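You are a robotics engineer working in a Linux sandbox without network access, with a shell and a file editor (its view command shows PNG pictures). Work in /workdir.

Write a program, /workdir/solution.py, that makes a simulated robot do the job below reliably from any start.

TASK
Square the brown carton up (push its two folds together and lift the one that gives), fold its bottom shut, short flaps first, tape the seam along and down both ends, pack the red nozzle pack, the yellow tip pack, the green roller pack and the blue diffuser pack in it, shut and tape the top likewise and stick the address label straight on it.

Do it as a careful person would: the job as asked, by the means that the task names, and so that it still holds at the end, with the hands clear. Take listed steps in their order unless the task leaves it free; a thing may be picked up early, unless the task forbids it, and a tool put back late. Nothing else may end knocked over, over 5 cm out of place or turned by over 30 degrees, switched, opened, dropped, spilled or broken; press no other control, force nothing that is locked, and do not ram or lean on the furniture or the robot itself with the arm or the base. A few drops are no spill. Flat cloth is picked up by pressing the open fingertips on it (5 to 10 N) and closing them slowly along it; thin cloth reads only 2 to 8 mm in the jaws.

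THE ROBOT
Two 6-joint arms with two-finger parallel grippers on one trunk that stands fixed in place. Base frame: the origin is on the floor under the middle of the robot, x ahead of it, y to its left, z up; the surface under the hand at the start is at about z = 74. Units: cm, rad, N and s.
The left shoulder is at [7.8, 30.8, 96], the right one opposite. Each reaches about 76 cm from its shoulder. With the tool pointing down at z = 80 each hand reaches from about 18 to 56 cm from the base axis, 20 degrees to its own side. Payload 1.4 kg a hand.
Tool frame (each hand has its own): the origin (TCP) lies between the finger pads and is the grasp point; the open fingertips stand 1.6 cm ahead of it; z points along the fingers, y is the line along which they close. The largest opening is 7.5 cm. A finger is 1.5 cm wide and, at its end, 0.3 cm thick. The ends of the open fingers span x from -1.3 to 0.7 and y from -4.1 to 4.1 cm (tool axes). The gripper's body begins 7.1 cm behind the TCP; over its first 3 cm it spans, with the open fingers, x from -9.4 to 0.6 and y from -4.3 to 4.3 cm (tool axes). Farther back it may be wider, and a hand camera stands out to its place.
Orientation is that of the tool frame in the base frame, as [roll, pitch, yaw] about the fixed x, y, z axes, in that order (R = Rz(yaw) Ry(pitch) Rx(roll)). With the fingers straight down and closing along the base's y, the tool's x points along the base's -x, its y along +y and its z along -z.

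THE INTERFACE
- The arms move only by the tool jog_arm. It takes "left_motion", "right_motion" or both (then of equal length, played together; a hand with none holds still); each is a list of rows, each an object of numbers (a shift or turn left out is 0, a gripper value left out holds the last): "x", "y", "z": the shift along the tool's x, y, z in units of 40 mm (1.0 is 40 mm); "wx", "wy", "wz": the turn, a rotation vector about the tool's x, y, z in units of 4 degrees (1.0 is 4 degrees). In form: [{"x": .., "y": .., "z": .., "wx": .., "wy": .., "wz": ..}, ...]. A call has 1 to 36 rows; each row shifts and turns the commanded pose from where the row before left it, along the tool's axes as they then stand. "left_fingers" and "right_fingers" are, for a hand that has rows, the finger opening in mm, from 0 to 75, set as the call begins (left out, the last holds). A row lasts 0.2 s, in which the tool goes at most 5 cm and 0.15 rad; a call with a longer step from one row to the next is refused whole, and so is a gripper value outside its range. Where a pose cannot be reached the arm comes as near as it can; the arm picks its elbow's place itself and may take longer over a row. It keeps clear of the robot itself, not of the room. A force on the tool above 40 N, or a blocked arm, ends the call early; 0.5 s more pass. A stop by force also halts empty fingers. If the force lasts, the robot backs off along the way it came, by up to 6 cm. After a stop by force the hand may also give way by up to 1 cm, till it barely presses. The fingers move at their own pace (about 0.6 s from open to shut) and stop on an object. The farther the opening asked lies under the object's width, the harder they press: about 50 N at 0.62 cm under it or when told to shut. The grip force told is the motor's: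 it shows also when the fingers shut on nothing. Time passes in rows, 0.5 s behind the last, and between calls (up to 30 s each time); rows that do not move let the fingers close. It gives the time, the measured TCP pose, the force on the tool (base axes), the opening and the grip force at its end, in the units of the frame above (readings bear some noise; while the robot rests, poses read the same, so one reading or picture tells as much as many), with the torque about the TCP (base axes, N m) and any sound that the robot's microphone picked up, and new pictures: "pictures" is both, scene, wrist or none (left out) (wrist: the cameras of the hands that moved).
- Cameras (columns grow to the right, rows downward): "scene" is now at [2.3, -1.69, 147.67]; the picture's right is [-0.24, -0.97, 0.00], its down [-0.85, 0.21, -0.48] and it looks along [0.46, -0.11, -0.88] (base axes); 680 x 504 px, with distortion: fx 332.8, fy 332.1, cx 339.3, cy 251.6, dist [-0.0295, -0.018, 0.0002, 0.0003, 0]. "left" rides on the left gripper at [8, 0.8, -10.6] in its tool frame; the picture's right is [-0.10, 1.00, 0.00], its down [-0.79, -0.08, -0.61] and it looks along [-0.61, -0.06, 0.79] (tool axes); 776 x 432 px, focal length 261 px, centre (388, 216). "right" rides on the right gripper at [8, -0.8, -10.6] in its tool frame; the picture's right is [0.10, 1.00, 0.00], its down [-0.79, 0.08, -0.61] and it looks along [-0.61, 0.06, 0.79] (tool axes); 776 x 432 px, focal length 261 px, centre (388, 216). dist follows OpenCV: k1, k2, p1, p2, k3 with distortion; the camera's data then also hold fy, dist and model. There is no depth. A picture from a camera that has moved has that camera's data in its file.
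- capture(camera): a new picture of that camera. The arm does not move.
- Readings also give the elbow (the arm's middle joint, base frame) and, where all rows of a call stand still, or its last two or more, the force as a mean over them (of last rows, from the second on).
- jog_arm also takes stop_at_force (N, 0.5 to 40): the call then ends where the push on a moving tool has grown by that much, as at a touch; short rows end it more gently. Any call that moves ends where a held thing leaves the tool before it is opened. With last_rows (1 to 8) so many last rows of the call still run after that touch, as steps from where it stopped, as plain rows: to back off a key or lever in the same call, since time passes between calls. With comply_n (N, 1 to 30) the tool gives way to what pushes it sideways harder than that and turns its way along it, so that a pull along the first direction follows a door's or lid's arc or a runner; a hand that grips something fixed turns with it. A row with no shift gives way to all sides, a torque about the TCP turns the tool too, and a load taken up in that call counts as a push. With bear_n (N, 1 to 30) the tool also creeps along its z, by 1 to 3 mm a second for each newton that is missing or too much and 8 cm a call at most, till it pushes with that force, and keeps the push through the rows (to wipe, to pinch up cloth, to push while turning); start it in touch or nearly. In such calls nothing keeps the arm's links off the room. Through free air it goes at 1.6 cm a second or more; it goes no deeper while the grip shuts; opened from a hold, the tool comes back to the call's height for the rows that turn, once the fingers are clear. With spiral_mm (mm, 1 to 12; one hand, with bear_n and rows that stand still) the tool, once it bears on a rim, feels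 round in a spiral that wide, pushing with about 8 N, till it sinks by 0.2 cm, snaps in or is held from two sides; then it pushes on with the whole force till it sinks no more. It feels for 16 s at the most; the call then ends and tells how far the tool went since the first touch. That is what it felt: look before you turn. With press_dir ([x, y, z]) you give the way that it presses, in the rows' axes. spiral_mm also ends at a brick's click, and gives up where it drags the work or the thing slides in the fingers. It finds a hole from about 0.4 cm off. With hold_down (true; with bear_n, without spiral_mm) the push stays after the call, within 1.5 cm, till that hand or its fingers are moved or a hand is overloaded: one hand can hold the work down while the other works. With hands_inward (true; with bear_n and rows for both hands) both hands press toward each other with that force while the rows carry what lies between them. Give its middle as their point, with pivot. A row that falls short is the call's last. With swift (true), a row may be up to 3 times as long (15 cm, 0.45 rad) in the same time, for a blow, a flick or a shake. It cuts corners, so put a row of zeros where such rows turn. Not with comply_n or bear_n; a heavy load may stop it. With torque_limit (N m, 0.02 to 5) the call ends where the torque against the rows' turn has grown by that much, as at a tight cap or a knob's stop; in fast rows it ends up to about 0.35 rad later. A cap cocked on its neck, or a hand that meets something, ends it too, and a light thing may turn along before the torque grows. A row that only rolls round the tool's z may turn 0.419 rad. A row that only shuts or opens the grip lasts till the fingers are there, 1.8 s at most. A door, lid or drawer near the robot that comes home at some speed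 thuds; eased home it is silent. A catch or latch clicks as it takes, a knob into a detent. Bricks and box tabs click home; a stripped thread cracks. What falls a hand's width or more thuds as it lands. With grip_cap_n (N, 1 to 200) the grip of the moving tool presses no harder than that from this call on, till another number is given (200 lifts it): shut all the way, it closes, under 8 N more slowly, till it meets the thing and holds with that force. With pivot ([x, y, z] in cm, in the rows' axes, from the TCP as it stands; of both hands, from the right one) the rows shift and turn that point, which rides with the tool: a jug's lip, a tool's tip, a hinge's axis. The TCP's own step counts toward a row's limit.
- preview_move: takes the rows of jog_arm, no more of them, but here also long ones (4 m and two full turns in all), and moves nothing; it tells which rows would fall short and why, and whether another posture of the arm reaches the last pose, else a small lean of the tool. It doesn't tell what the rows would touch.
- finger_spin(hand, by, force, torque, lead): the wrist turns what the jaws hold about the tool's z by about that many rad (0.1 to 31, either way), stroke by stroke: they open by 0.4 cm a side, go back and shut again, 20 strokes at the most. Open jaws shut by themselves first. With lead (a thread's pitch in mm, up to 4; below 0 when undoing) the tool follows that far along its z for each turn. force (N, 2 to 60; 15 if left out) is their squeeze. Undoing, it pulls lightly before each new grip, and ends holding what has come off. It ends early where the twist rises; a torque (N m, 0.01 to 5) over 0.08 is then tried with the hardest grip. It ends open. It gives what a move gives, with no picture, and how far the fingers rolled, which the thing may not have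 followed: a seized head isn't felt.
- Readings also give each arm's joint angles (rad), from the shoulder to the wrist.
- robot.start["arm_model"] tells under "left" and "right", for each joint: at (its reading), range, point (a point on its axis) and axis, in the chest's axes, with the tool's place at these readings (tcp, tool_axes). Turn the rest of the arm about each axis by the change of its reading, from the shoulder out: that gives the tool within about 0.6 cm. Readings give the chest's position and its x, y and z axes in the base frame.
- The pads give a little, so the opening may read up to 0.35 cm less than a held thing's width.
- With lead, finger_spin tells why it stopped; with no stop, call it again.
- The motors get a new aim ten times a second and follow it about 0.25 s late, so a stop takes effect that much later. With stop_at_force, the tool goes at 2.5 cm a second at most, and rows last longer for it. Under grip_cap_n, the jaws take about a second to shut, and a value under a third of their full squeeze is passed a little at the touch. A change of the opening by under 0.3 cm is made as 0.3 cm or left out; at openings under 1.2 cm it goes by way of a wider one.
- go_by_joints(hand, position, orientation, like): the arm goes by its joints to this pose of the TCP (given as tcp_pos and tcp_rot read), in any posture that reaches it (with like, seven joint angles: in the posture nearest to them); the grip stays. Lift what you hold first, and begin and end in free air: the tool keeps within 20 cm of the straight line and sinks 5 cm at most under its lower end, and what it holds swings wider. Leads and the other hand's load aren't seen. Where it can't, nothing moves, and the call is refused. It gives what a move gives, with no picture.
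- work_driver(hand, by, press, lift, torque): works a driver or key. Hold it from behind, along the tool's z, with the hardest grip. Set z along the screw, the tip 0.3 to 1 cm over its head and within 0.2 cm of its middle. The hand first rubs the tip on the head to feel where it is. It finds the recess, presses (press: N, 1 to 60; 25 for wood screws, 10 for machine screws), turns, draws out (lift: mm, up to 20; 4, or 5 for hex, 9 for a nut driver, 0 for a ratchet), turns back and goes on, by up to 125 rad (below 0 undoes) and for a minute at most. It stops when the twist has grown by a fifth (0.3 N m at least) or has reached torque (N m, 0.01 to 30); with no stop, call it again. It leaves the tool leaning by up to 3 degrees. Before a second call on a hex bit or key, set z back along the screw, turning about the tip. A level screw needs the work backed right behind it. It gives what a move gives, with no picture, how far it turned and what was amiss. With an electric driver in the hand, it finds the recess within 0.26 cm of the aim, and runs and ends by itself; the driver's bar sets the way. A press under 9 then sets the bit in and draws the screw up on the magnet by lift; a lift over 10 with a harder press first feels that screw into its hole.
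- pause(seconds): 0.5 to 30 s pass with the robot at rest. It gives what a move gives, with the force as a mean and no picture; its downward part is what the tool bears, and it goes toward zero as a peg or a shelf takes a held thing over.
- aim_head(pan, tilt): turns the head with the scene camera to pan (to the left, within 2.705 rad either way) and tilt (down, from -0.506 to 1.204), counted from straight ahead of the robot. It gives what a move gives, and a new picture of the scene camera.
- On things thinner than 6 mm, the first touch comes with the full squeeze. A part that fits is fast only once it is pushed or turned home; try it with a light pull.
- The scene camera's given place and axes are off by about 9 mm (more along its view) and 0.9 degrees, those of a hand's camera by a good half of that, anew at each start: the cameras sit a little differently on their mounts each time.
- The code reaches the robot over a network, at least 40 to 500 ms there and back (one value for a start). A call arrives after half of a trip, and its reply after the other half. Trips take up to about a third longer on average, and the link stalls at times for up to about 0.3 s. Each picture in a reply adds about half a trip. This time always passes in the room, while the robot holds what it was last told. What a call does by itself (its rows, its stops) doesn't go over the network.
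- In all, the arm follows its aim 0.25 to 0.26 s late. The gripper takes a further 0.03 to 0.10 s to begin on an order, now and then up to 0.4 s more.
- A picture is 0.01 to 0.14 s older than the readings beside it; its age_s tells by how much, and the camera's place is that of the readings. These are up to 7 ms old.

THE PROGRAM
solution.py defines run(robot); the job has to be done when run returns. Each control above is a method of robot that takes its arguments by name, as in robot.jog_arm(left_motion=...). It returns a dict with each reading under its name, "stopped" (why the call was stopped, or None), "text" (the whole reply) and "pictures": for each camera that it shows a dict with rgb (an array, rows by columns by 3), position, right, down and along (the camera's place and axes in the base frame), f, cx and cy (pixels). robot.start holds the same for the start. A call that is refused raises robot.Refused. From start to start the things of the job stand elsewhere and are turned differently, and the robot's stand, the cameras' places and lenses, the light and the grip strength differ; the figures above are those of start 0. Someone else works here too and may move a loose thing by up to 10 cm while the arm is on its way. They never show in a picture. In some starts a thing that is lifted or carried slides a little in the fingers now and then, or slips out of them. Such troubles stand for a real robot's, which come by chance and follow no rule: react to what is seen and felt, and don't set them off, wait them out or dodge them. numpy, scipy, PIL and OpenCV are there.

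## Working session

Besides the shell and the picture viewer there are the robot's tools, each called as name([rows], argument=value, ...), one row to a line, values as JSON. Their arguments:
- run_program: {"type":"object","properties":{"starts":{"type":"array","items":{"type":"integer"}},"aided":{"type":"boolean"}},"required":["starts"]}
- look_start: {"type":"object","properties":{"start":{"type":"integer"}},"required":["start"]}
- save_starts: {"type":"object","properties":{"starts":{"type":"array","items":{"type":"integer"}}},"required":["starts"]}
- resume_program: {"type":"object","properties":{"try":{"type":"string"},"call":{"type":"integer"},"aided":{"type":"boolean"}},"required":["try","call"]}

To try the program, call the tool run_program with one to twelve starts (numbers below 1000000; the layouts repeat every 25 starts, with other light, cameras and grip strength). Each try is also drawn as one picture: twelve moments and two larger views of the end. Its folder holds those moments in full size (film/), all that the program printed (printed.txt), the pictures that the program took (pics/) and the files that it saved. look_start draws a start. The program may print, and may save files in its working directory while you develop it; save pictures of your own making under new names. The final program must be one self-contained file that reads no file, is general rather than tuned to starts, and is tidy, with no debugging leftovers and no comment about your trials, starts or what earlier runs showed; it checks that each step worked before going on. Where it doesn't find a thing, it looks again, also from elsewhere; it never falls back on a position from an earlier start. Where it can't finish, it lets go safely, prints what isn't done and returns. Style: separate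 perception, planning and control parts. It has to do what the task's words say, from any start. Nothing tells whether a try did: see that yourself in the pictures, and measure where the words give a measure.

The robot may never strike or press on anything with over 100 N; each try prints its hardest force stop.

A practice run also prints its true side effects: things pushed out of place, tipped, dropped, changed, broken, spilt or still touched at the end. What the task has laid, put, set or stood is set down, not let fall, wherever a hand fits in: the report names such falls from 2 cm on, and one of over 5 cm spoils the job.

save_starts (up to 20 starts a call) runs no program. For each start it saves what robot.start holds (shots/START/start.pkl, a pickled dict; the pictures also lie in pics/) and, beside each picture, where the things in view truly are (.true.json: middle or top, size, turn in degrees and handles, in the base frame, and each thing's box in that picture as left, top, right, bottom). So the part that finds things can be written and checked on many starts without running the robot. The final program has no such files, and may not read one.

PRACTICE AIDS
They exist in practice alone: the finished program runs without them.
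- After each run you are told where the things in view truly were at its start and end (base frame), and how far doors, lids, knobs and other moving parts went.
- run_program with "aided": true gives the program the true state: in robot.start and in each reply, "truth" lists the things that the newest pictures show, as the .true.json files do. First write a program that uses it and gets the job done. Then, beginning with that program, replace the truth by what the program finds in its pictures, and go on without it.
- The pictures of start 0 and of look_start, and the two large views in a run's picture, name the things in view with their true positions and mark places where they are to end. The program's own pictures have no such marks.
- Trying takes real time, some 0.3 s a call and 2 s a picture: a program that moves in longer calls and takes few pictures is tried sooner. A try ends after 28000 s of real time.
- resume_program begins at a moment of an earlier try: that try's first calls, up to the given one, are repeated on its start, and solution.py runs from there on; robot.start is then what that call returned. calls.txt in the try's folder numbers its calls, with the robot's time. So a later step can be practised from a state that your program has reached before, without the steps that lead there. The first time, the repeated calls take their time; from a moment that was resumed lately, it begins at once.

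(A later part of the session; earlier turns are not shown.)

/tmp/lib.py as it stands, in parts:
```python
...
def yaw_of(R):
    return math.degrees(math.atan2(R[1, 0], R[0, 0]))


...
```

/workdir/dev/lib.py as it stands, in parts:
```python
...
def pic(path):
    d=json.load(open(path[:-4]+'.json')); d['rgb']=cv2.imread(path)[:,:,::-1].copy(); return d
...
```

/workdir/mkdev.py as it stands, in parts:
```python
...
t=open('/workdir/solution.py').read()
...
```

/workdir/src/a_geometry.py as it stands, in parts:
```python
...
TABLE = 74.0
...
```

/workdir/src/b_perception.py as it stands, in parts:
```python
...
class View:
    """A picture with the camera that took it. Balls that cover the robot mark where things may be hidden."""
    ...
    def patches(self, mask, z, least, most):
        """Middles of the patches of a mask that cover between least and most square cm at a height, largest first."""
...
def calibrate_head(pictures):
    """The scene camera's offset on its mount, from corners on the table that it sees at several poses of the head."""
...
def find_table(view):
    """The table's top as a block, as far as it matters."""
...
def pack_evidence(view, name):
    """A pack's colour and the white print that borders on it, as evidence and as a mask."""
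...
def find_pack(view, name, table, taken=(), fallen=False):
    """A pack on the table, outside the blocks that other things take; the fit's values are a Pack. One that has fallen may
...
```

```bash
cd /workdir && cp solution.py solution_run123.py && ls runs/123_start316 runs/123_start316/film && ls runs/123_start316/pics | grep png | tail -40 | tr '\n' ' ' && tail -130 runs/123_start316/calls.txt | cut -c1-170; sed -n '/# --- Packing/,/# --- The label/p' src/e_job.py
```

```text
runs/123_start316:
calls.txt
film
film.png
pics
printed.txt
solution.py

runs/123_start316/film:
00_0s.png
01_317s.png
02_590s.png
03_804s.png
04_842s.png
05_890s.png
06_910s.png
07_946s.png
08_988s.png
09_998s.png
10_1013s.png
11_1046s.png
371_scene.png 372_scene.png 373_scene.png 374_scene.png 375_scene.png 377_scene.png 381_scene.png 384_left.png 387_scene.png 391_scene.png 394_scene.png 395_scene.png 396_scene.png 397_scene.png 398_scene.png 401_scene.png 405_scene.png 408_left.png 411_scene.png 415_scene.png 418_scene.png 419_scene.png 420_scene.png 421_scene.png 422_scene.png 425_scene.png 429_scene.png 432_left.png 435_scene.png 439_scene.png 442_scene.png 443_scene.png 444_scene.png 445_scene.png 446_scene.png 448_scene.png 452_scene.png 455_left.png 458_scene.png 462_scene.png 305 758.3 s jog_arm
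306 760.8 s jog_arm
307 761.7 s jog_arm
308 762.0 s capture
309 766.5 s jog_arm
310 768.3 s jog_arm
311 770.8 s jog_arm
312 774.8 s jog_arm
313 775.0 s capture
314 783.6 s jog_arm
315 786.7 s jog_arm
316 787.8 s jog_arm
317 788.0 s capture
318 789.9 s jog_arm
319 793.3 s jog_arm
320 794.8 s jog_arm
321 798.3 s jog_arm
322 799.3 s go_by_joints
323 800.2 s jog_arm
324 803.6 s jog_arm
325 803.8 s capture
326 804.3 s capture
327 806.1 s aim_head
328 808.0 s aim_head
329 809.7 s aim_head
330 815.2 s jog_arm
331 815.5 s capture
332 822.4 s jog_arm
333 823.4 s jog_arm
334 823.6 s capture
335 826.4 s jog_arm
336 829.7 s jog_arm
337 832.0 s jog_arm
338 832.2 s capture
339 833.9 s jog_arm
340 837.7 s jog_arm
341 837.9 s capture
342 838.3 s capture
343 840.1 s aim_head
344 842.1 s aim_head
345 843.8 s aim_head
346 848.4 s jog_arm
347 848.6 s capture
348 851.3 s jog_arm
349 854.7 s jog_arm
350 856.8 s jog_arm
351 857.0 s capture
352 866.2 s jog_arm
353 867.4 s jog_arm
354 867.6 s capture
355 874.5 s jog_arm
356 875.5 s jog_arm
357 875.8 s capture
358 878.7 s jog_arm
359 881.3 s jog_arm
360 883.5 s jog_arm
361 883.8 s capture
362 885.5 s jog_arm
363 889.3 s jog_arm
364 889.6 s capture
365 890.0 s capture
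366 891.8 s aim_head
367 893.7 s aim_head
368 895.3 s aim_head
369 900.1 s jog_arm
370 901.2 s jog_arm
371 901.4 s capture
372 904.2 s jog_arm
373 907.6 s jog_arm
374 909.6 s jog_arm
375 909.8 s capture
376 918.4 s jog_arm
377 919.5 s jog_arm
378 919.8 s capture
379 926.9 s jog_arm
380 927.9 s jog_arm
381 928.1 s capture
382 930.8 s jog_arm
383 933.4 s jog_arm
384 935.5 s jog_arm
385 935.8 s capture
386 937.4 s jog_arm
387 941.3 s jog_arm
388 941.6 s capture
389 942.0 s capture
390 943.8 s aim_head
391 945.8 s aim_head
392 947.5 s aim_head
393 952.2 s jog_arm
394 953.2 s jog_arm
395 953.4 s capture
396 956.2 s jog_arm
397 959.6 s jog_arm
398 961.6 s jog_arm
399 961.9 s capture
400 971.0 s jog_arm
401 972.2 s jog_arm
402 972.4 s capture
403 979.4 s jog_arm
404 980.4 s jog_arm
405 980.6 s capture
406 983.5 s jog_arm
407 986.1 s jog_arm
408 988.2 s jog_arm
409 988.4 s capture
410 990.0 s jog_arm
411 993.8 s jog_arm
412 994.0 s capture
413 994.5 s capture
414 996.3 s aim_head
415 998.2 s aim_head
416 999.8 s aim_head
417 1004.6 s jog_arm
418 1004.8 s capture
419 1007.7 s jog_arm
420 1011.1 s jog_arm
421 1013.1 s jog_arm
422 1013.3 s capture
423 1022.7 s jog_arm
424 1023.9 s jog_arm
425 1024.1 s capture
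426 1031.1 s jog_arm
427 1032.0 s jog_arm
428 1032.2 s capture
429 1035.0 s jog_arm
430 1037.5 s jog_arm
431 1039.7 s jog_arm
432 1039.9 s capture
433 1041.7 s jog_arm
434 1045.6 s jog_arm
    # --- Packing and labelling ---

    def make_way(self, point):
        """Shifts the box away from a point on the table, where a pack has or may have come down."""
        place = plan_making_way(self.station, point, self.bench.blocks("carton"), self.bench.table)
        self.shift_box(expect(place, "there is no room to shift the box"), 3.0, 12.0)

    def pack(self, name):
        """Puts a pack in its slot. For one that has slipped and is not on the table, the hand's camera looks into the box."""
        bench, standing = self.bench, [box_block(self.station, UPRIGHT + FLAP)]
        self.lay_packs_flat()
        if name in bench.packs and not plan_pick(name, bench.packs[name], bench.blocks(name) + standing):
            self.make_way(bench.packs[name].p)
            self.clear_away(standing)
        self.shift_box(self.station, 2.5, 8.0)
        if name in bench.packs:
            self.take_pack("left", name, expect(plan_pick(name, bench.packs[name], bench.blocks(name)), f"the {name} pack cannot be taken"))
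            self.lower_pack(packing_way(bench.carton, SLOTS[name]))
        else:
            self.arms.travel({"left": peering_pose(bench.carton)}, bench.blocks(), keep=1.5)
            if not shows_inside(self.eyes.hand("left"), name, bench.carton):
                self.make_way(spot(self.station, HALF_WIDTH, HALF_LENGTH, 0))
                raise Trouble(f"the {name} pack is not seen in the box")
        bench.loose.remove(name)

    def lower_pack(self, way):
        arms = self.arms
        arms.travel({"left": way[0]}, self.bench.blocks(), keep=1.5)
        arms.settle({"left": way[0]})
        self.confirm_carton()
        try:
            arms.move({"left": way[1:-1]}, step=1.3, turn=4.0)
            arms.move({"left": arms.lagging("left", shifted(way[-1], -UP * 0.4))}, step=0.8)
            expect(arms.opening("left") > 2.0, "the pack has slipped")
            expect(arms.pose("left").p[2] < way[-1].p[2] + 4.0, "the pack does not go down into the box")
            self.held = None
            arms.let_go("left", arms.opening("left") + 0.9)
        finally:
            arms.move({"left": [pose for pose in way[-2:0:-1] if pose.p[2] > arms.pose("left").p[2]] + way[:1]}, step=1.7, turn=5.0)
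        self.confirm_carton(2.5)

    def stick_label(self):
        arms, bench = self.arms, self.bench
        for _ in range(3):
            place, pinch = expect(plan_label(bench.label, bench.carton, bench.fixtures("label"), bench.table), "the label cannot be reached")
            if place is bench.carton:
                break
            self.shift_box(place)
        label, box = bench.label, bench.carton
        arms.travel({"right": PARKED["right"], "left": label_pose(label, pinch, -2.5)}, bench.blocks(), keep=2.0)
        arms.settle({"left": label_pose(label, pinch, -2.5)}, {"left": 3.0})
        fit = find_label(self.eyes.scene(), bench.table)
        expect(not trusted(fit) or alike(on_table(*fit.values), label, 1.5, 10.0), "the label has moved")
        arms.move({"left": arms.lagging("left", label_pose(label, pinch, LABEL_OVERLAP))}, step=0.8)
        arms.settle({"left": label_pose(label, pinch, LABEL_OVERLAP)})
        arms.grip("left", 0.0)
        arms.move({"left": [label_pose(label, pinch, LABEL_OVERLAP - back, up) for back, up in ((1.6, 1.0), (4.6, 2.5), (7.0, 4.0), (7.8, 7.0))]}, step=0.8)
        for _ in range(3):
            arms.travel({"left": laying_pose(box, pinch, 0.0, 7.0)}, bench.blocks("carton") + [box_block(box, UPRIGHT + 4.0)], keep=2.0, shut=False)
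            fit = find_carton(self.eyes.scene(), bench.table, bench.form, box)
            if not trusted(fit) or alike(on_table(*fit.values), box, 3.5, 12.0):
                break
            box = bench.carton = on_table(*fit.values)
        for back, height in ((-0.6, 5.0), (-0.3, 3.0), (0.0, 1.2)):
            arms.move({"left": arms.lagging("left", laying_pose(box, pinch, back, height))}, step=0.8)
        dab = plan_dab(box, bench.fixtures())
        arms.travel({"right": dab(0, -3.0, 3.0)}, bench.blocks(), keep=2.0)
        arms.move({"right": dab(0, -3.0, 0.0, 6.0)}, step=0.8)
        arms.move({"left": laying_pose(box, pinch, 0.0, 1.4)}, fingers={"left": 1.5}, wait=3)
        arms.move({"left": [laying_pose(box, pinch, 2.4, 1.6), laying_pose(box, pinch, 7.0, 3.0)]}, step=0.8)
        self.park("left")
        for across, along in ((0, 0.5), (-2.2, 4.0), (2.2, 4.0), (2.2, -4.0), (-2.2, -4.0)):
            arms.move({"right": [shifted(arms.pose("right"), UP * 1.5), dab(across, along, 1.5), dab(across, along, 0.0, 5.0)]}, step=1.0)
        arms.move({"right": shifted(arms.pose("right"), UP * 4.0)}, step=1.5)
        self.park()
        self.see_carton()
        fit = find_stuck_label(self.eyes.scene(), bench.carton)
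        expect(trusted(fit) and abs(wrap(fit.values[2] - yaw_of(bench.carton.R), 90)) < 8.0, "the label is not seen straight on the box")

    def steps(self):
        """The job's steps in their order: what each is called, and what it does."""
        attempt = self.attempt
        return [("finding the things", self.look_round),
                ("squaring the carton up", lambda: attempt(self.square_up, tries=6)),
                ("standing it bottom up", lambda: attempt(self.stand_bottom_up)),
                ("folding its bottom shut", lambda: self.fold(BOTTOM_UP)),
                ("taping its bottom", lambda: attempt(self.tape, BOTTOM_UP)),
                ("laying it over", lambda: attempt(self.lay_over)),
                ("standing it upright", lambda: attempt(self.stand_upright)),
                *[(f"packing the {name} pack", functools.partial(attempt, self.pack, name, tries=6)) for name in PACKS],
                ("folding its top shut", lambda: self.fold(UPRIGHT)),
                ("taping its top", lambda: attempt(self.tape, UPRIGHT)),
                ("putting the tape gun back", lambda: attempt(self.return_gun)),
                ("sticking the label on", lambda: attempt(self.stick_label, tries=2))]


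def run(robot):
    job = Job(robot)
    steps = job.steps()
    for number, (_, step) in enumerate(steps):
        try:
            step()
        except Exception as trouble:
            print(f"Stopped because {trouble}. Not done: {', '.join(name for name, _ in steps[number:])}.")
                job.free_hands()
            return
    print("The carton is packed, taped and labelled.")
```

View /workdir/runs/123_start316/film.png

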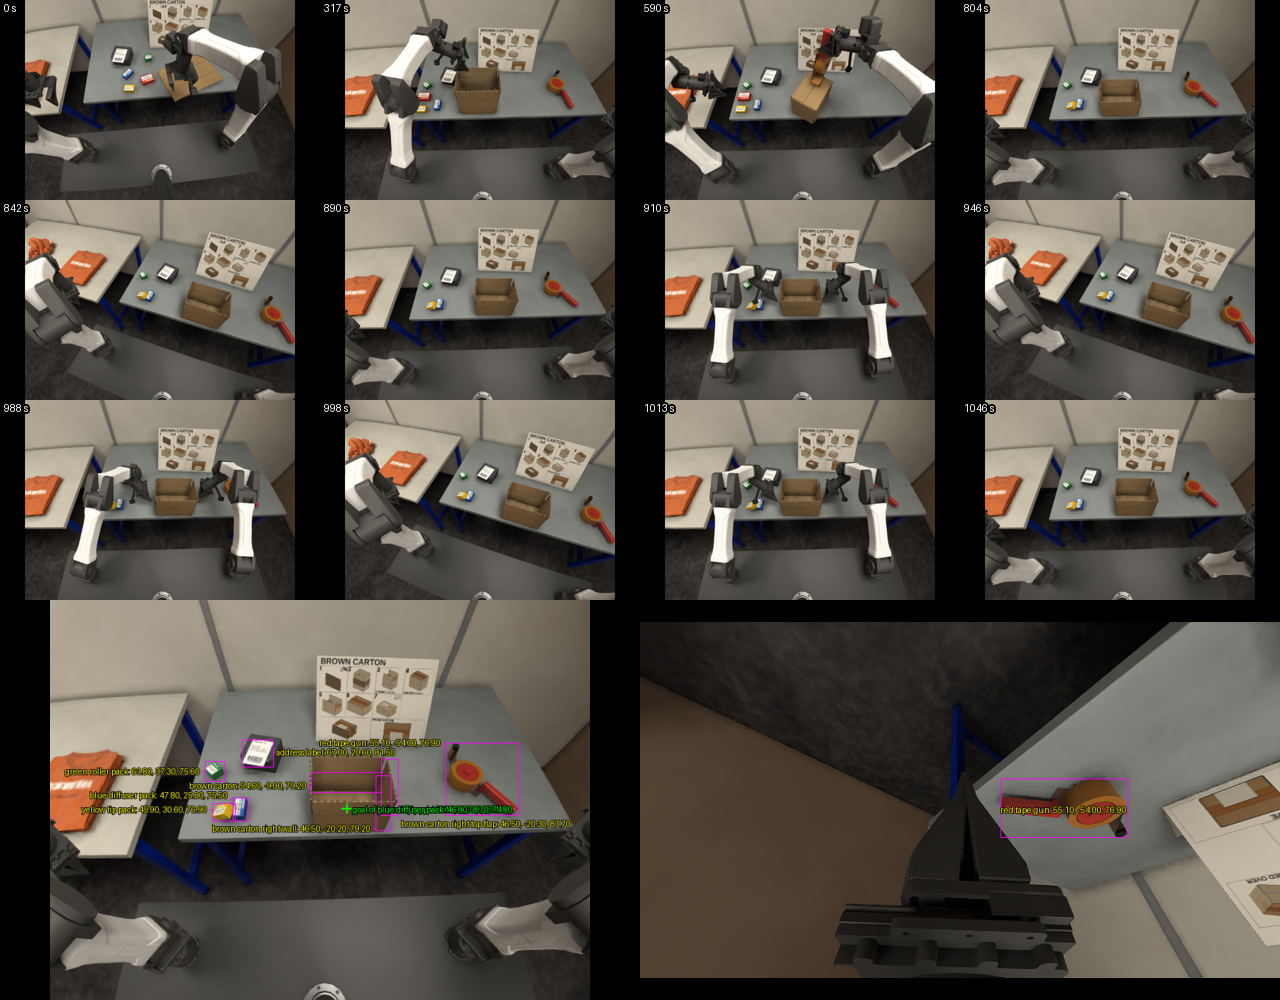

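```bash
cd /workdir && python3 - <<'E'
from PIL import Image, ImageDraw
import glob
ss=[312,313,314,315,317,318,319,320,321,307,308]
W,H=420,330
out=Image.new('RGB',(W*4,H*3))
for i,s in enumerate(ss):
    f=sorted(glob.glob(f'runs/123_start{s}/pics/*_scene.png'))[-1]
    im=Image.open(f).convert('RGB')
    c=im.crop((235,130,445,295)).resize((W,H),Image.LANCZOS) if 0 else im.crop((230,130,510,350)).resize((W,H),Image.LANCZOS)
    ImageDraw.Draw(c).text((4,4),str(s),fill=(255,0,0))
    out.paste(c,((i%4)*W,(i//4)*H))
out.save('dev/ends123.png')
E
sed -n '/    def see_shut_box/,/# --- Packing/p' src/e_job.py
```

```text
    def see_shut_box(self, top):
        """The box with its flaps down, as a view and a frame; the frame stays as it was if the box is not clearly seen."""
        view, bench = self.eyes.scene(), self.bench
        fit = find_carton(view, bench.table, shut_form(top), bench.carton)
        if trusted(fit) and alike(on_table(*fit.values), bench.carton, 5.0, 15.0):
            bench.carton = on_table(*fit.values)
        return view, bench.carton

    def tape(self, top):
        arms, bench = self.arms, self.bench
        self.fold_long_flaps(top)
        self.shift_for_taping(top, 3.5, 8.0, 0.04)
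        self.take_gun()
        self.see_carton()
        roller = Roller(arms, bench.carton)
        along, height, lean = LINING_UP
        arms.travel({"right": taping_pose(roller.box, (0, along, top + height), lean, force=(0, 0))}, bench.blocks())
        roller.go(along, top + height, lean, learn=(0.7, 0.7, 0.7))
        fit = find_roller(self.eyes.scene(), roller.gun())
        expect(fit.seen > 0.5 and norm(fit.values[:2]) < 4.0, "the gun does not sit right in the hand")
        roller.correct(roller.box.R.T @ vec(*fit.values[:2], 0))
        self.unfolded = list(LONG_FLAPS)
        self.hold_flaps(top)
        roller.box = self.see_shut_box(top)[1]
        self.tape_first_end(roller, top)
        self.unfolded = []
        self.tape_seam(roller, top)
        unbroken = self.tape_second_end(roller, top)
        self.lift_left_hand()
        self.park("left")
        self.put_gun()
        self.park()
        seam, end = taped_share(*self.see_shut_box(top), top)
        self.unfolded = list(LONG_FLAPS) if seam < 0.4 else []
        expect(unbroken and seam > 0.8 and end >= 3.0, "the tape does not cover the seam and the ends")
        bench.form = shut_form(top)

    def hold_flaps(self, top):
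        """Presses both long flaps down with the open left hand, once its camera has brought it over the gap between them."""
        arms, box, hinge = self.arms, self.bench.carton, top + FLAPS[-1].rise
        self.approach({"left": straddle_pose(box, hinge + 9.0)}, {"left": FULL_OPENING})
        gap = find_flap_gap(self.eyes.hand("left"), box, hinge)
        if gap.seen > 1.15:
            expect(gap.values[1] < 6.3, "a long flap has sprung back too far")
            box = shifted(box, box.R @ AHEAD * gap.values[0])
        arms.move({"left": [arms.lagging("left", straddle_pose(box, hinge + height)) for height in (7.5, 4.5)]})
        for height, force in ((3.0, 6.0), (1.5, 13.0), (0.3, 18.0)):
            arms.move({"left": straddle_pose(box, hinge + height, force)}, step=0.8)
        expect(-1.5 < arms.point("left")[2] - TABLE - hinge < 2.8, "the long flaps are not held down")
        arms.grip("left", 4.0)

    def tape_first_end(self, roller, top):
        """Sets the tape on the far end and rolls it up to the edge; where it is not heard to unwind, the roller is set anew."""
        start = top - TAPE_DOWN[top] + 0.6
        for aside in (0.0, 1.2, -2.4):
            roller.correct(AHEAD * aside)
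            for _ in range(2):
                roller.go(-WALL - 2.0, start, -10, learn=(0.7, 0.6, 0.6))
            self.arms.heard = ""
            for _ in range(2):
                roller.go(-WALL, start, -10, (6.0, 0.0))
                roller.correct(LEFT * (-WALL - roller.place()[1]))
            for height in np.linspace(start, top - 0.5, 4)[1:]:
                roller.go(-WALL, height, -10, (6.0, 0.0))
            roller.go(-WALL - 1.0, top - 0.5, -10)
            if "rip" in self.arms.heard:
                break
        expect("rip" in self.arms.heard, "the tape does not stick to the far end")
        self.arms.heard = ""

    def tape_seam(self, roller, top):
        arms, bench = self.arms, self.bench
        blocks = bench.blocks("carton") + [box_block(roller.box, top)]
        level = top + ROLLER_RADIUS

        def roll(*steps):
            for along, lean in steps:
                roller.go(along, level, lean, (0.0, -6.0), learn=(0.6, 0.4, 0.0))
                roller.correct(UP * 0.7 * (level - roller.place()[2]))

        for along in (-10.6, -9.8, -9.0):
            roller.go(roller.place()[1], level + 1.7, -10, learn=(0.6, 0.0, 0.6))
            for _ in range(2):
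                roller.go(along, level + 1.7, -10, learn=(0.6, 0.6, 0.6))
            roller.go(along, level, -10, (0.0, -6.0))
            if roller.place()[2] > top + 0.2:
                break
        roll((-9.3, -9), (-7.8, -7), (-6.0, -4), (-4.0, 0))
        self.lift_left_hand()
        arms.travel({"left": Pose(vec(42.0, 38.0, 98.0), pointing(55, -70))}, bench.blocks())
        for steps in (((-2.0, 7),), ((0.0, 15), (1.8, 24)), ((4.0, 35), (6.0, 44), (7.5, 52))):
            fit = find_roller_end(self.eyes.scene(), roller.box, roller.place())
            if fit.seen > 0.35 and abs(fit.values[1]) < 1.5:
                roller.correct(fit.values * (0.8, 0.6, 0.0))
            roll(*steps)
        hold = functools.partial(hold_down_pose, roller.box, top, *plan_hold_down(roller.box, top, roller.roller, bench.fixtures()))
        arms.travel({"left": shifted(hold(), UP * 3.0)}, blocks, keep=2.0)
        for _ in range(3):
            with contextlib.suppress(Trouble):
                for share in (0.4, 0.7, 1.0):
                    arms.move({"left": hold(share * HOLD_DOWN_FORCE)})
                break
        for along in (8.8, 10.0):
            roller.go(along, level, 52, (0.0, -6.0), learn=(0.6, 0.4, 0.0))

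    def tape_second_end(self, roller, top):
        """Rolls the tape down the near end and tips the gun till its blade cuts. Returns whether the strip was whole till then."""
        start, end = top - 1.4, top - TAPE_DOWN[top]
        for along, height in ((10.6, top + 2.2), (WALL + 1.5, top + 2.0), (WALL + 1.5, start)):
            roller.go(along, height, 52, learn=(0.6, 0.3, 0.6))
        for _ in range(3):
            roller.go(WALL + 1.2, start, 52, learn=(0.6, 0.3, 0.6))
            roller.go(WALL, start, 52, (-5.0, 0.0))
            before, roller.box = roller.box, self.see_shut_box(top)[1]
            if abs((spot(before, 0, WALL, 0) - roller.box.p) @ roller.box.R @ AHEAD) < 0.7:
                break
        roller.correct(LEFT * np.clip(WALL - roller.place()[1], -2.0, 2.0))
        unbroken = "snap" not in self.arms.heard
        for height in np.linspace(start, end, 4)[1:]:
            roller.go(WALL, height, 52, (-5.0, 0.0), learn=(0.6, 0.0, 0.4))
        self.arms.heard = ""
        for lean in (42, 34, 27, 20, 14):
            roller.go(WALL, end, lean, (-4.5, 0.0))
            if "snap" in self.arms.heard:
                break
        roller.go(WALL + 3.5, end + 0.6, lean)
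        return unbroken

    def return_gun(self):
        bench = self.bench
        for _ in range(3):
            if alike(bench.gun, self.gun_home, 2.0, 12.0):
                return
            frames, tow = expect(plan_tow_home(bench.gun, self.gun_home, bench.blocks("gun"), bench.table), "the gun cannot be put back")
            if alike(bench.gun, frames[-1], 1.2, 5.0):
                break
            self.tow_gun(frames, tow)
        expect(alike(bench.gun, self.gun_home, 4.5, 27.0), "the gun is not back in its place")

    # --- Packing and labelling ---
```

View /workdir/dev/ends123.png

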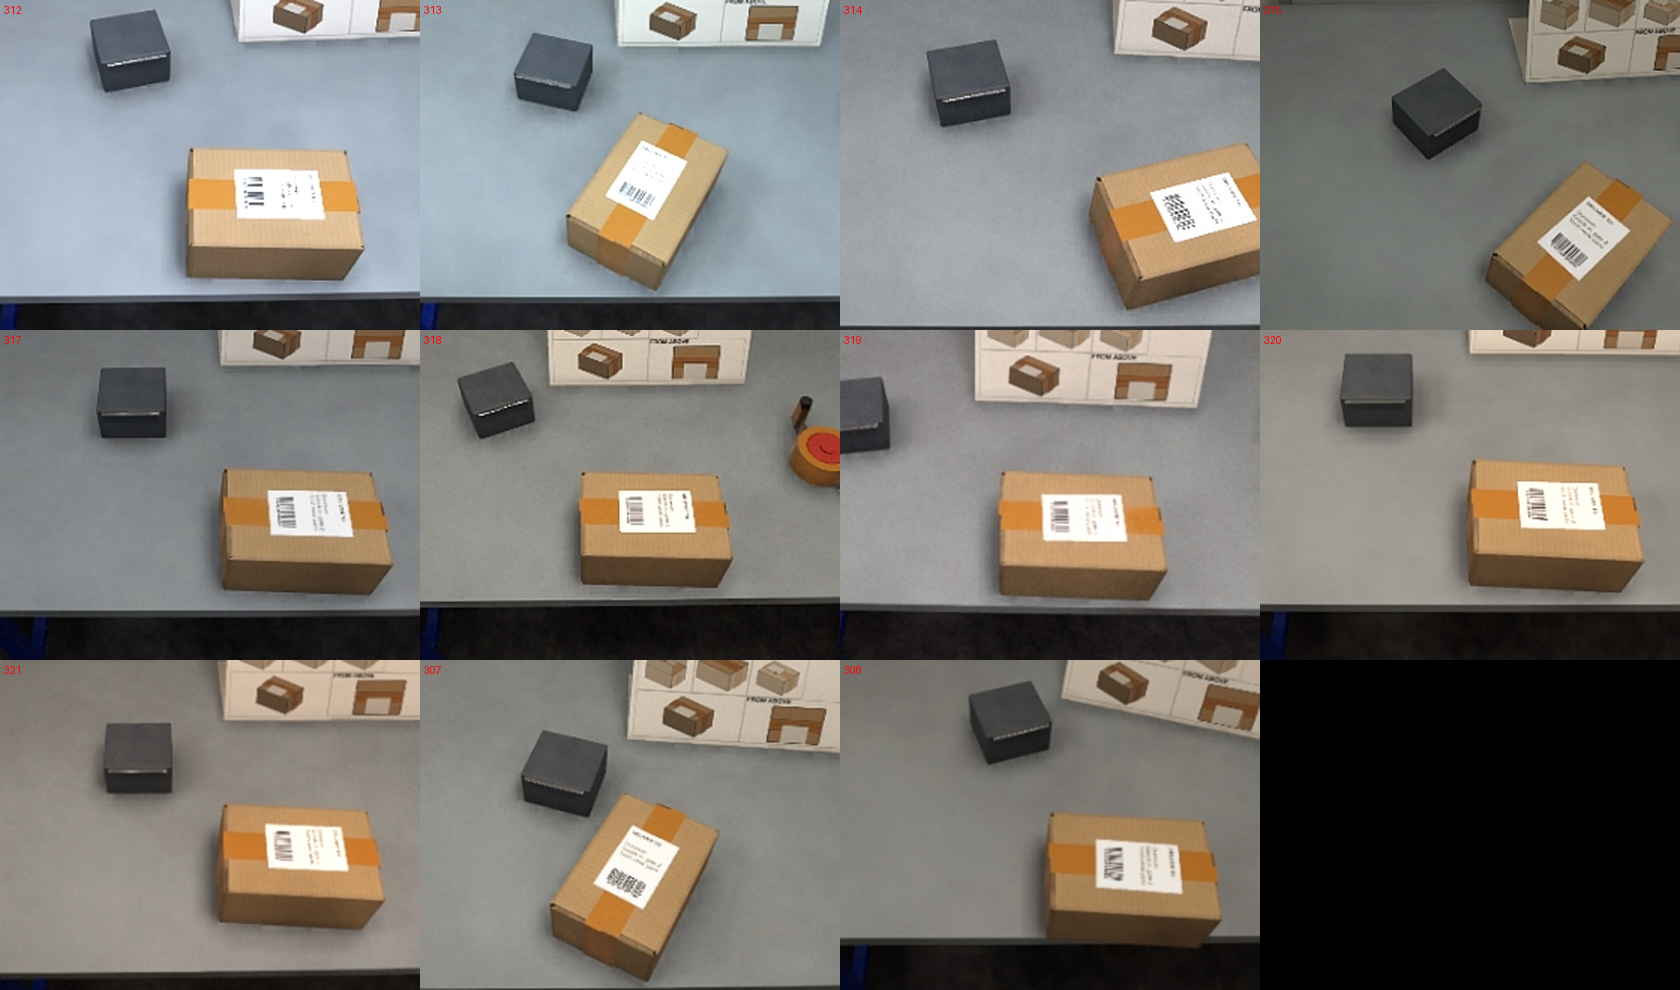

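```bash
cd /workdir && grep -n "def find_pack" -B32 -A42 src/b_perception.py | sed -n 1,140p; grep -n "def plan_tipping" -A22 src/c_poses.py; sed -n '/class Eyes/,$p' src/d_control.py; cat dev/t304.py
```

```text
336-    fit = search_card(view, table, view.evidence("card"), flat_shape, range(0, 180, 10))
337-    if fit.values is None:
338-        return fit
339-    frame = on_table(*fit.values)
340-
341-    def slot(y):
342-        lines = np.array([[spot(frame, x * end, y + d, 1.0) for x in np.arange(6.0, 12.0, 0.5) for end in (-1, 1)] for d in np.arange(-1, 1.1, 0.2)])
343-        return view.sample(view.tones[2], lines).mean(axis=1).min()
344-
345-    if slot(FLAT_MIDDLE - 3.5) < slot(FLAT_MIDDLE + 3.5):
346-        return fit._replace(values=vec(*spot(frame, 0, 2 * FLAT_MIDDLE, 0)[:2], wrap(fit.values[2] + 180)))
347-    return fit._replace(values=vec(*fit.values[:2], wrap(fit.values[2])))
348-
349-
350-def filled_in(mask):
351-    """A mask with each of its patches made convex."""
352-    filled = np.zeros(mask.shape, np.uint8)
353-    for contour in cv2.findContours(mask.astype(np.uint8), cv2.RETR_EXTERNAL, cv2.CHAIN_APPROX_SIMPLE)[0]:
354-        cv2.fillConvexPoly(filled, cv2.convexHull(contour), 1)
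355-    return filled
356-
357-
358-def pack_evidence(view, name):
359-    """A pack's colour and the white print that borders on it, as evidence and as a mask."""
360-    colour, white = view.coloured(name) > 0.5, view.coloured("white") > 0.5
361-    _, prints, stats, _ = cv2.connectedComponentsWithStats(white.astype(np.uint8))
362-    beside = np.unique(prints[white & (cv2.dilate(colour.astype(np.uint8), np.ones((5, 5))) > 0)])
363-    white = np.isin(prints, beside[stats[beside, cv2.CC_STAT_AREA] < 2 * colour.sum()])
364-    filled = filled_in(cv2.morphologyEx((colour | white).astype(np.uint8), cv2.MORPH_CLOSE, np.ones((3, 3))))
365-    return np.maximum(view.evidence(name), 2.0 * (white | cv2.erode(filled, np.ones((3, 3)))) - 1).astype(np.float32), filled
366-
367-
368:def find_pack(view, name, table, taken=(), fallen=False):
369-    """A pack on the table, outside the blocks that other things take; the fit's values are a Pack. One that has fallen may
370-    stand on a side, and then fits less well, since its print is in the shade."""
371-    evidence, filled = pack_evidence(view, name)
372-    middles = [p for p in view.patches(filled, TABLE + 2.0, 8, 140) if within(table, p) and clearance(np.r_[p, 0][None], taken) > 0]
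373-    length, width, height = flat = PACKS[name]
374-    sizes = (flat, (length, height, width), (width, height, length)) if fallen else (flat,)
375-    fits = {size: search(view, evidence, pack_shape(size), middles[:3], range(0, 180, 12)) for size in sizes}
376-    size = min(fits, key=lambda size: fits[size].misfit + 0.05 * (size != flat))
377-    values, misfit, seen = fits[size]
378-    return Fit(Pack(*on_table(*values), size), misfit / (1 if size == flat else 3), seen) if middles else fits[size]
379-
380-
381-def shows_inside(view, name, box):
382-    """Whether a pack shows on the floor of the open box."""
383-    return any(within(box_block(box, 0), p, -1.0) for p in view.patches(pack_evidence(view, name)[1], TABLE + 3.0, 5, 140))
384-
385-
386-def find_gun(view, table):
387-    middles = [p for p in view.patches(filled_in(view.coloured("tape") > 0.5), TABLE + GUN_HEIGHT, 60, 250) if within(table, p)]
388-    return search(view, view.evidence("gun"), gun_shape, middles[:3], range(-180, 180, 8))
389-
390-
391-def label_evidence(view):
392-    bright = cv2.morphologyEx(np.clip((view.tones[2] + 0.4) / 0.6, 0, 1), cv2.MORPH_CLOSE, np.ones((5, 5)))
393-    return 2 * bright.astype(np.float32) - 1
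394-
395-
396-def find_label(view, table):
397-    """The label: a white patch with the dark feeder around it."""
398-    white = cv2.morphologyEx((view.coloured("white") > 0.5).astype(np.uint8), cv2.MORPH_CLOSE, np.ones((5, 5)))
399-    middles = [p for p in view.patches(white, TABLE + FEEDER_HEIGHT, 50, 130) if within(table, p)]
400-    return search(view, label_evidence(view), label_shape, middles[:4], range(-80, 81, 10))
401-
402-
403-# A state of the carton: its shape, the expected further values of that shape, the block that it takes at a frame, and a
404-# height at which its ends are firm enough to be squeezed.
405-Form = namedtuple("Form", "shape more solid firm others standing", defaults=[8.8, (), False])
406-FLAT = Form(flat_shape, (), flat_block)
407-LYING = Form(lying_shape, (), lambda frame: block_on(frame, (BOTTOM_UP, 2 * HALF_LENGTH, 2 * HALF_WIDTH)))
408-
409-
410-def tube_form(lean):
--
421-
422-
423-def shut_form(top):
424-    return Form(standing_shape(top), (), lambda frame: box_block(frame, top), 0.8 * top - 2.1, (), True)
425-
426-
427-def trusted(fit):
428-    return fit.misfit < 0.14 and fit.seen > 0.45
429-
430-
431-def find_carton(view, table, form, near):
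432-    """The carton in a form, where it is expected or else anywhere."""
433-    card = cv2.morphologyEx((view.coloured("card") > 0.5).astype(np.uint8), cv2.MORPH_CLOSE, np.ones((3, 3)))
434-    holes = np.zeros(card.shape, np.uint8)
435-    cv2.drawContours(holes, cv2.findContours(card, cv2.RETR_EXTERNAL, cv2.CHAIN_APPROX_SIMPLE)[0], -1, 1, -1)
436-    evidence = np.maximum(view.evidence("card"), 2.0 * cv2.erode(holes, np.ones((3, 3))) - 1).astype(np.float32)
437-    evidence[cv2.dilate(view.coloured("tape").astype(np.float32), np.ones((3, 3))) > 0.9] = 0.0
438-    steps, yaw = (10.0,) * len(form.more), yaw_of(near.R)
439-
440-    def fitted(place, *choices):
441-        return fit_outline(view, evidence, form.shape, [(*place, *more) for more in choices], (1.0, 1.0, 4.0, *steps))
442-
443-    fit = fitted((*near.p[:2], yaw), form.more, *form.others)
444-    if form is FLAT:
445-        return fit if trusted(fit) else find_flat_carton(view, table)
446-    if not trusted(fit) or fit.misfit > 0.025:
447-        anywhere = search_card(view, table, evidence, form.shape, yaw + np.arange(-80, 90, 10), form.more, steps)
448-        if trusted(anywhere) and (not trusted(fit) or anywhere.misfit < 0.6 * fit.misfit and norm(anywhere.values[:2] - fit.values[:2]) < 15.0):
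449-            fit = anywhere
450-    return fitted(fit.values[:3], *form.others) if form.others and trusted(fit) else fit
451-
452-
453:def find_pack_below(view, name, near):
454-    """A pack as a hand's camera sees it, between the dark fingers. A flat view tells distances poorly, so in one a small
455-    shift along the line of sight does not count."""
456-    evidence, _ = pack_evidence(view, name)
457-    evidence = np.where(view.tones[2] < -1.0, np.maximum(evidence, 0), evidence)
458-    guesses = [(near.p[0] + x, near.p[1] + y, yaw_of(near.R)) for x in (-1.5, 0, 1.5) for y in (-1.5, 0, 1.5)]
459-    fit = fit_outline(view, evidence, pack_shape(near.size), guesses, (0.7, 0.7, 5.0), 2.0)
460-    sight = near.p + UP * near.size[2] / 2 - view.position
461-    away, doubt = unit(sight[:2]), np.interp(-sight[2] / norm(sight[:2]), (0.6, 1.0), (2.5, 0.0))
462-    return fit._replace(values=fit.values - np.r_[away * np.clip((fit.values[:2] - near.p[:2]) @ away, -doubt, doubt), 0.0])
463-
464-
465-def find_roller(view, gun):
466-    """The gun in the hand, near a pose; the first two values tell how far its roller is off along x and y."""
467-    strip = np.vstack([cylinder(GUN_ROLLER, ROLLER_RADIUS, TAPE_WIDTH / 2), [(7.5, -2.2, z) for z in (-2.4, 2.4)]])
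468-    parts = strip, cylinder(GUN_ROLL, ROLL_RADIUS, TAPE_WIDTH / 2), corners(GUN_HANDLE)
469-
470-    def shape(values):
471-        turned = rot_x(values[2]) @ rot_y(values[3]) @ gun.R
472-        return [spot(gun, *GUN_ROLLER) + vec(*values[:2], 0) + (part - GUN_ROLLER) @ turned.T for part in parts]
473-
474-    guesses = [(x, y, 0, 0) for x in (-2, 0, 2) for y in (-2, 0, 2)]
475-    evidence = view.evidence("gun")
476-    despite_glare = cv2.morphologyEx((evidence > 0.8).astype(np.uint8), cv2.MORPH_CLOSE, np.ones((23, 1)))
477-    return fit_outline(view, np.maximum(evidence, 2.0 * despite_glare - 1).astype(np.float32), shape, guesses, (0.8, 0.8, 3.0, 3.0), 1.5)
478-
479-
480-def find_roller_end(view, box, place):
481-    """The roller on the box's top, near a place in the box's frame, by its black end; the values tell how far it is off."""
482-    disc = cylinder(np.zeros(3), 0.7, 0.0)[:18:2] @ rot_y(90).T
483-    offsets = np.array([(x, y, 0.0) for x in np.arange(-2.5, 2.55, 0.1) for y in np.arange(-1.6, 1.7, 0.2)])
484-    on, *beyond = (view.sample(view.tones[2], box.p + (place + offsets[:, None] + disc - AHEAD * out) @ box.R.T).mean(axis=1)
385:def plan_tipping(pack, blocks, table):
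386-    """A hand, and its poses before and after it pushes the top of a standing pack over; or None."""
387-    length, width, height = pack.size
388-
389-    def way(side, sign, turn, pitch):
390-        axes = pointing(pitch, azimuth_from(side, pack.p) + turn)
391-        return [placing(spot(pack, 0, sign * across, height - 1.4), axes) for across in (-width / 2 - 4.0, width / 2 + 2.5)]
392-
393-    def rate(choice):
394-        side, (start, end) = choice[0], way(*choice)
395-        lying = block_on(pack, (length, height, width), y=choice[1] * (width + height) / 2)
396-        return min(fitness(side, [start], hand_balls(side, 0.0), [*blocks, pack_block(pack)]), fitness(side, [end], hand_balls(side, 0.0), blocks),
397-                   gap_between(lying, blocks) / 30 + 0.01, edge_distance(table, corners(lying)) / 30)
398-
399-    choice = best_of(itertools.product(SIDES, (-1, 1), (0, -40, 40), (10, 25, 40)), rate, lambda choice: 0.001 * choice[3])
400-    return choice and (choice[0], way(*choice))
401-
402-
403-def packing_pose(box, across, along, height, lean, pitch):
404-    return Pose(spot(box, across, along, height), box.R @ rot_y(-lean) @ pointing(pitch, -90))
405-
406-
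407-def packing_way(box, slot):
class Eyes:
    """Takes pictures and finds the things in them."""

    HEAD_POSES = ((0.0, 1.0), (-0.45, 0.95), (0.35, 1.0))

    def __init__(self, robot, arms):
        self.robot, self.arms = robot, arms
        self.mounts, self.head = dict.fromkeys(("scene", *SIDES), np.zeros(6)), None

    def picture(self, head):
        if head == self.head:
            return self.robot.capture(camera="scene")["pictures"]["scene"]
        self.head = head
        return self.robot.aim_head(pan=head[0], tilt=head[1])["pictures"]["scene"]

    def calibrate(self):
        heads = ((-0.75, 1.1), (0.0, 1.2), (0.75, 1.1), (0.0, 0.65), self.HEAD_POSES[0])
        self.mounts["scene"] = calibrate_head([self.picture(head) for head in heads][::-1])

    def scene(self, head=HEAD_POSES[0]):
        hiding = [arm_balls(side, self.arms.pose(side), hand_balls(side, round(self.arms.opening(side), 1))) for side in SIDES]
        return View(self.picture(head), self.mounts["scene"], np.vstack(hiding))

    def shot(self, side):
        """A hand's pose as read, and the picture of its camera."""
        return self.arms.reading(side), self.robot.capture(camera=side)["pictures"][side]

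    def hand(self, side):
        read, picture = self.shot(side)
        return hand_view(picture, read, as_true(side, read), self.mounts[side])

    def find(self, finders):
        """The fits of those things that are found, each by its finder; for what is missed the head looks again, turned."""
        found = {}
        for head in self.HEAD_POSES:
            if len(found) < len(finders):
                view = self.scene(head)
                fits = {name: finder(view) for name, finder in finders.items() if name not in found}
                found.update({name: fit.values for name, fit in fits.items() if trusted(fit)})
        return found
from lib import *
d='/workdir/runs/121_start304/pics/'
fs=sorted(glob.glob(d+'*_scene.png'))
m=calibrate_head([pic(f) for f in fs[1:6]][::-1]); t=find_table(View(pic(fs[5]),m)); lf=find_leaflet(View(pic(fs[5]),m),t); print(t.centre,t.half,lf)
ims=[]
for f in (fs[6],fs[-1]):
    v=View(pic(f),m); g=find_gun(v,t); print(f,g); ims.append(overlay(v,gun_shape(g.values),4,50))
montage(ims,2,'/workdir/v/m.png')
```

```bash
cd /workdir && cat > dev/t316.py <<'E'
from lib import *
d='/workdir/runs/123_start316/pics/'
fs=sorted(glob.glob(d+'*_scene.png'))
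m=calibrate_head([pic(f) for f in fs[1:6]][::-1]); t=find_table(View(pic(fs[5]),m)); print(t.centre,t.half)
print([f[-13:-10] for f in fs[-52:]])
ims=[]
for f in fs[-44:-36]:
    v=View(pic(f),m)
    g=find_pack(v,'yellow',t,[],True); b=find_pack(v,'blue',t)
    print(f[-13:], None if g.values is None else (g.values.p.round(1),round(yaw_of(g.values.R)),g.values.size), round(g.misfit,3), round(g.seen,2), '| blue', None if b.values is None else b.values.p.round(1), round(b.misfit,3), [p.round(1) for p in v.patches(pack_evidence(v,'yellow')[1],TABLE+3.5,8,140)])
from PIL import Image
im=Image.open(fs[-44]); print(fs[-44])
Image.open(d+'398_scene.png' if 0 else fs[-1]).crop((150,200,330,320)).resize((900,600),Image.LANCZOS).save('/workdir/v/m.png')
E
cd dev && python3 t316.py; cd ..; grep -n "def patches" -A14 src/b_perception.py; grep -n "def fitness" -B2 -A14 src/c_planning.py; grep -n "def best_of" -A16 src/*.py; grep -n "class Bench" -A40 src/*.py; grep -n "^def pointing" -A8 src/*.py; grep -n "^PACKS" -A3 src/*.py; sed -n 465,495p src/c_poses.py; cat mkdev.py; ls dev/x*.py | tail -5; cat $(ls -t dev/x*.py | head -1)
```

```text
[ 64.9 -19.8  74. ] [27.1 64.6  0. ]
['309', '312', '317', '318', '322', '327', '328', '338', '343', '355', '356', '357', '358', '359', '364', '368', '371', '372', '373', '374', '375', '377', '381', '387', '391', '394', '395', '396', '397', '398', '401', '405', '411', '415', '418', '419', '420', '421', '422', '425', '429', '435', '439', '442', '443', '444', '445', '446', '448', '452', '458', '462']
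343_scene.png None 1.0 0.0 | blue [47.7 26.1 74. ] 0.405 []
355_scene.png (array([47.2, 29.7, 74. ]), 109, (6.2, 4.2, 2.8)) 0.368 0.96 | blue [47.6 25.7 74. ] 0.067 [array([46.2, 28.7, 77.5])]
356_scene.png (array([47.2, 29.7, 74. ]), 109, (6.2, 4.2, 2.8)) 0.366 0.96 | blue [47.6 25.7 74. ] 0.071 [array([46.2, 28.7, 77.5])]
357_scene.png (array([47.2, 29.7, 74. ]), 110, (6.2, 4.2, 2.8)) 0.322 0.97 | blue [47.7 25.7 74. ] 0.058 [array([46.2, 28.6, 77.5])]
358_scene.png (array([47.1, 29.7, 74. ]), 111, (6.2, 4.2, 2.8)) 0.384 0.96 | blue [47.6 25.8 74. ] 0.069 [array([46.2, 28.7, 77.5])]
359_scene.png (array([47.2, 29.6, 74. ]), 109, (6.2, 4.2, 2.8)) 0.363 0.96 | blue [47.6 25.7 74. ] 0.072 [array([46.2, 28.7, 77.5])]
364_scene.png (array([47.2, 29.7, 74. ]), 110, (6.2, 4.2, 2.8)) 0.304 0.96 | blue [47.7 25.7 74. ] 0.077 [array([46.1, 28.9, 77.5])]
368_scene.png (array([47.6, 28.6, 74. ]), 113, (6.2, 4.2, 2.8)) 0.247 0.81 | blue [47.7 25.7 74. ] 0.072 [array([46.2, 27.9, 77.5])]
/workdir/runs/123_start316/pics/343_scene.png
94:    def patches(self, mask, z, least, most):
95-        """Middles of the patches of a mask that cover between least and most square cm at a height, largest first."""
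96-        count, names, stats, middles = cv2.connectedComponentsWithStats(mask.astype(np.uint8))
97-        found = []
98-        for k in range(1, count):
99-            p, right, below = self.at_height(middles[k] + vec(0, 0, 1, 0, 0, 1).reshape(3, 2), z)
100-            area = stats[k, cv2.CC_STAT_AREA] * norm(np.cross(right - p, below - p))
101-            if least < area < most:
102-                found.append((area, p))
103-        return [p for _, p in sorted(found, key=lambda patch: -patch[0])]
104-
105-
106-def fit_outline(view, evidence, shape, guesses, steps, margin=4.0):
107-    """Fits the values of a shape (values -> convex sets of points) so that its outline holds most of the evidence."""
108-    steps = np.asarray(steps, float)
49-
50-
51:def fitness(side, poses, hand, blocks, touched=()):
52-    """Above zero where an arm reaches the poses and keeps clear of the blocks; only the fingers may meet what is touched."""
53-    margin = min(reach_margin(side, *poses), 0.15)
54-    for pose in poses:
55-        if margin > 0:
56-            balls = arm_balls(side, pose, hand)
57-            margin = min(margin, (clearance(balls, blocks) - 0.6) / 10, clearance(balls[balls[:, 3] > 0], [TABLE_BLOCK, *touched]) / 10)
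58-    return margin
59-
60-
61-def best_of(options, rate, cost=lambda option: 0.0):
62-    """Of the options that rate above zero, the best once its cost is taken off; None if there is none."""
63-    best, highest = None, -np.inf
64-    for price, option in sorted(((cost(option), option) for option in options), key=lambda pair: pair[0]):
65-        if 0.15 - price <= highest:
src/c_planning.py:61:def best_of(options, rate, cost=lambda option: 0.0):
src/c_planning.py-62-    """Of the options that rate above zero, the best once its cost is taken off; None if there is none."""
src/c_planning.py-63-    best, highest = None, -np.inf
src/c_planning.py-64-    for price, option in sorted(((cost(option), option) for option in options), key=lambda pair: pair[0]):
src/c_planning.py-65-        if 0.15 - price <= highest:
src/c_planning.py-66-            break
src/c_planning.py-67-        rating = min(rate(option), 0.15)
src/c_planning.py-68-        if rating > 0 and rating - price > highest:
src/c_planning.py-69-            best, highest = option, rating - price
src/c_planning.py-70-    return best
src/c_planning.py-71-
src/c_planning.py-72-
src/c_planning.py-73-def joint_line(a, b):
src/c_planning.py-74-    count = int(np.abs((b - a) * (12, 12, 8, 8, 8, 8)).max()) + 1
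src/c_planning.py-75-    return [a + (b - a) * (k + 1) / count for k in range(count)]
src/c_planning.py-76-
src/c_planning.py-77-
src/b_perception.py:541:class Bench:
src/b_perception.py-542-    """Where the things were last seen. Packs that are not yet in the box are loose; those on the table have a place."""
src/b_perception.py-543-
src/b_perception.py-544-    def __init__(self):
src/b_perception.py-545-        self.table = self.label = self.gun = self.carton = None
src/b_perception.py-546-        self.form, self.leaflet, self.packs, self.loose = FLAT, [], {}, list(PACKS)
src/b_perception.py-547-
src/b_perception.py-548-    def solid(self):
src/b_perception.py-549-        return self.form.solid(self.carton)
src/b_perception.py-550-
src/b_perception.py-551-    def fixtures(self, *without):
src/b_perception.py-552-        return [*self.leaflet, feeder_block(self.label)] + [label_block(self.label)] * ("label" not in without)
src/b_perception.py-553-
src/b_perception.py-554-    def blocks(self, *without):
src/b_perception.py-555-        """The blocks that all things take, but for those named."""
src/b_perception.py-556-        if self.carton is None:
src/b_perception.py-557-            return [block((60.0, 0.0, TABLE + 5.0), 0.0, (80.0, 180.0, 10.0))]
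src/b_perception.py-558-        things = {"carton": [self.solid()], "gun": gun_blocks(self.gun) if self.gun else [],
src/b_perception.py-559-                  **{name: [pack_block(pack)] for name, pack in self.packs.items()}}
src/b_perception.py-560-        return self.fixtures() + [part for name, parts in things.items() if name not in without for part in parts]
src/a_geometry.py:78:def pointing(pitch, yaw=0.0, roll=0.0):
src/a_geometry.py-79-    """Tool axes with the fingers down, then leaning forward by pitch and to the left by roll, then turned by yaw."""
src/a_geometry.py-80-    return rot_z(yaw) @ rot_x(roll) @ rot_y(-pitch) @ np.diag([-1.0, 1.0, -1.0])
src/a_geometry.py-81-
src/a_geometry.py-82-
src/a_geometry.py-83-def tool_axes(z, x):
src/a_geometry.py-84-    """Tool axes with the fingers along z and the camera's side towards x."""
src/a_geometry.py-85-    z = unit(z)
src/a_geometry.py-86-    x = unit(x - z * np.dot(x, z))
src/a_geometry.py:314:PACKS = {"red": (8.0, 5.4, 3.0), "yellow": (6.2, 4.2, 2.8), "green": (4.6, 4.6, 3.2), "blue": (7.2, 3.6, 3.0)}
src/a_geometry.py-315-
src/a_geometry.py-316-# A pack on the table: the frame under its middle, and its length, width and height as it lies there.
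src/a_geometry.py-317-Pack = namedtuple("Pack", "p R size")


def carrying(pose):
    """The command under which the right hand stands at a pose with the gun's weight in it."""
    return bearing("right", pose, (spot(pose, *(GUN_MIDDLE - GUN_GRASP.p) @ GUN_GRASP.R), UP * GUN_WEIGHT))


def gun_fitness(gun, blocks):
    """Above zero where the gun lies so that it can be taken up for taping."""
    return fitness("right", [gun_grasp_pose(gun, height) for height in (0.0, 8.0)], hand_balls("right", 6.0), blocks)


# How the end of the handle is held to tow the gun over the table; as the jaws shut, they turn the gun by skew.
Tow = namedtuple("Tow", "pitch lean skew")
TOW_POINT = vec(-12.8, -1.75, 0.0)


def towing_pose(gun, tow, height=0.0):
    return placing(spot(gun, *TOW_POINT) + UP * (1.8 + height), gun.R @ pointing(tow.pitch, 0, tow.lean))


def turned_about(frame, point, angle):
    """A frame turned about one of its points."""
    return Pose(spot(Pose(spot(frame, *point), frame.R @ rot_z(angle)), *-point), frame.R @ rot_z(angle))


def gun_sweep(start, goal):
    """The gun's frames on a way along which its roll runs straight."""
    ends = [Pose(spot(frame, *GUN_ROLL), frame.R) for frame in (start, goal)]
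    return [Pose(spot(frame, *-GUN_ROLL), frame.R) for frame in sweep(*ends)]

#!/usr/bin/env python3
# mkdev.py [stop_after] [run step|cNN|nNN] [extras]
import sys,glob,pickle,base64,subprocess
subprocess.run(['sh','/workdir/mk.sh','dev/wrap.py']+sys.argv[4:])
t=open('/workdir/solution.py').read()
if len(sys.argv)>1 and sys.argv[1]!='-': t=t.replace('STOP_AFTER = None','STOP_AFTER = '+sys.argv[1])
if len(sys.argv)>3 and sys.argv[2]!='-':
    d=glob.glob(f'/workdir/runs/{sys.argv[2]}*')[0]; S=pickle.load(open(d+'/states.pkl','rb')); key=sys.argv[3]
    if key[0]=='n':
        n=int(key[1:]); L={e[0]:e for e in pickle.load(open(d+'/log.pkl','rb'))}
        s=list(max((s for s in S.values() if s[1]<=n),key=lambda s:s[1])); s[1]=n
        k=max(k for k in L if k<=n and 'left_tcp_pos' in L[k][3]); s[3]={a:b for a,b in L[k][3].items() if a!='truth'}
        aim=L[min(n+1,max(L))][4]
        s[2][1]['arms'][1]['aim']=('@dict',{h:('@nt','Pose',[('@np',v.tolist(),v.shape) for v in a]) for h,a in aim.items()})
        s[2][1]['eyes'][1]['head']=None
    else: s=S[int(key) if key.isdigit() else key]
    t=t.replace('RESUME = None','RESUME = '+repr(base64.b64encode(pickle.dumps(tuple(s),2)).decode())); print('resume',d,'call',s[1])
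open('/workdir/solution.py','w').write(t); compile(t,'solution.py','exec')
subprocess.run(['python3','/workdir/dev/names.py'])
dev/x43.py
dev/x44.py
dev/x_anchor.py
dev/x_blk.py
dev/xt.py
def experiment(job, proxy):
    job.fallen.append("red"); job.held = None; job.arms.load = {side: np.zeros((0, 4)) for side in SIDES}
    job.see_things(); job.see_carton()
    job.attempt(job.pack, "red", tries=6)
    job.attempt(job.pack, "yellow", tries=6)
```

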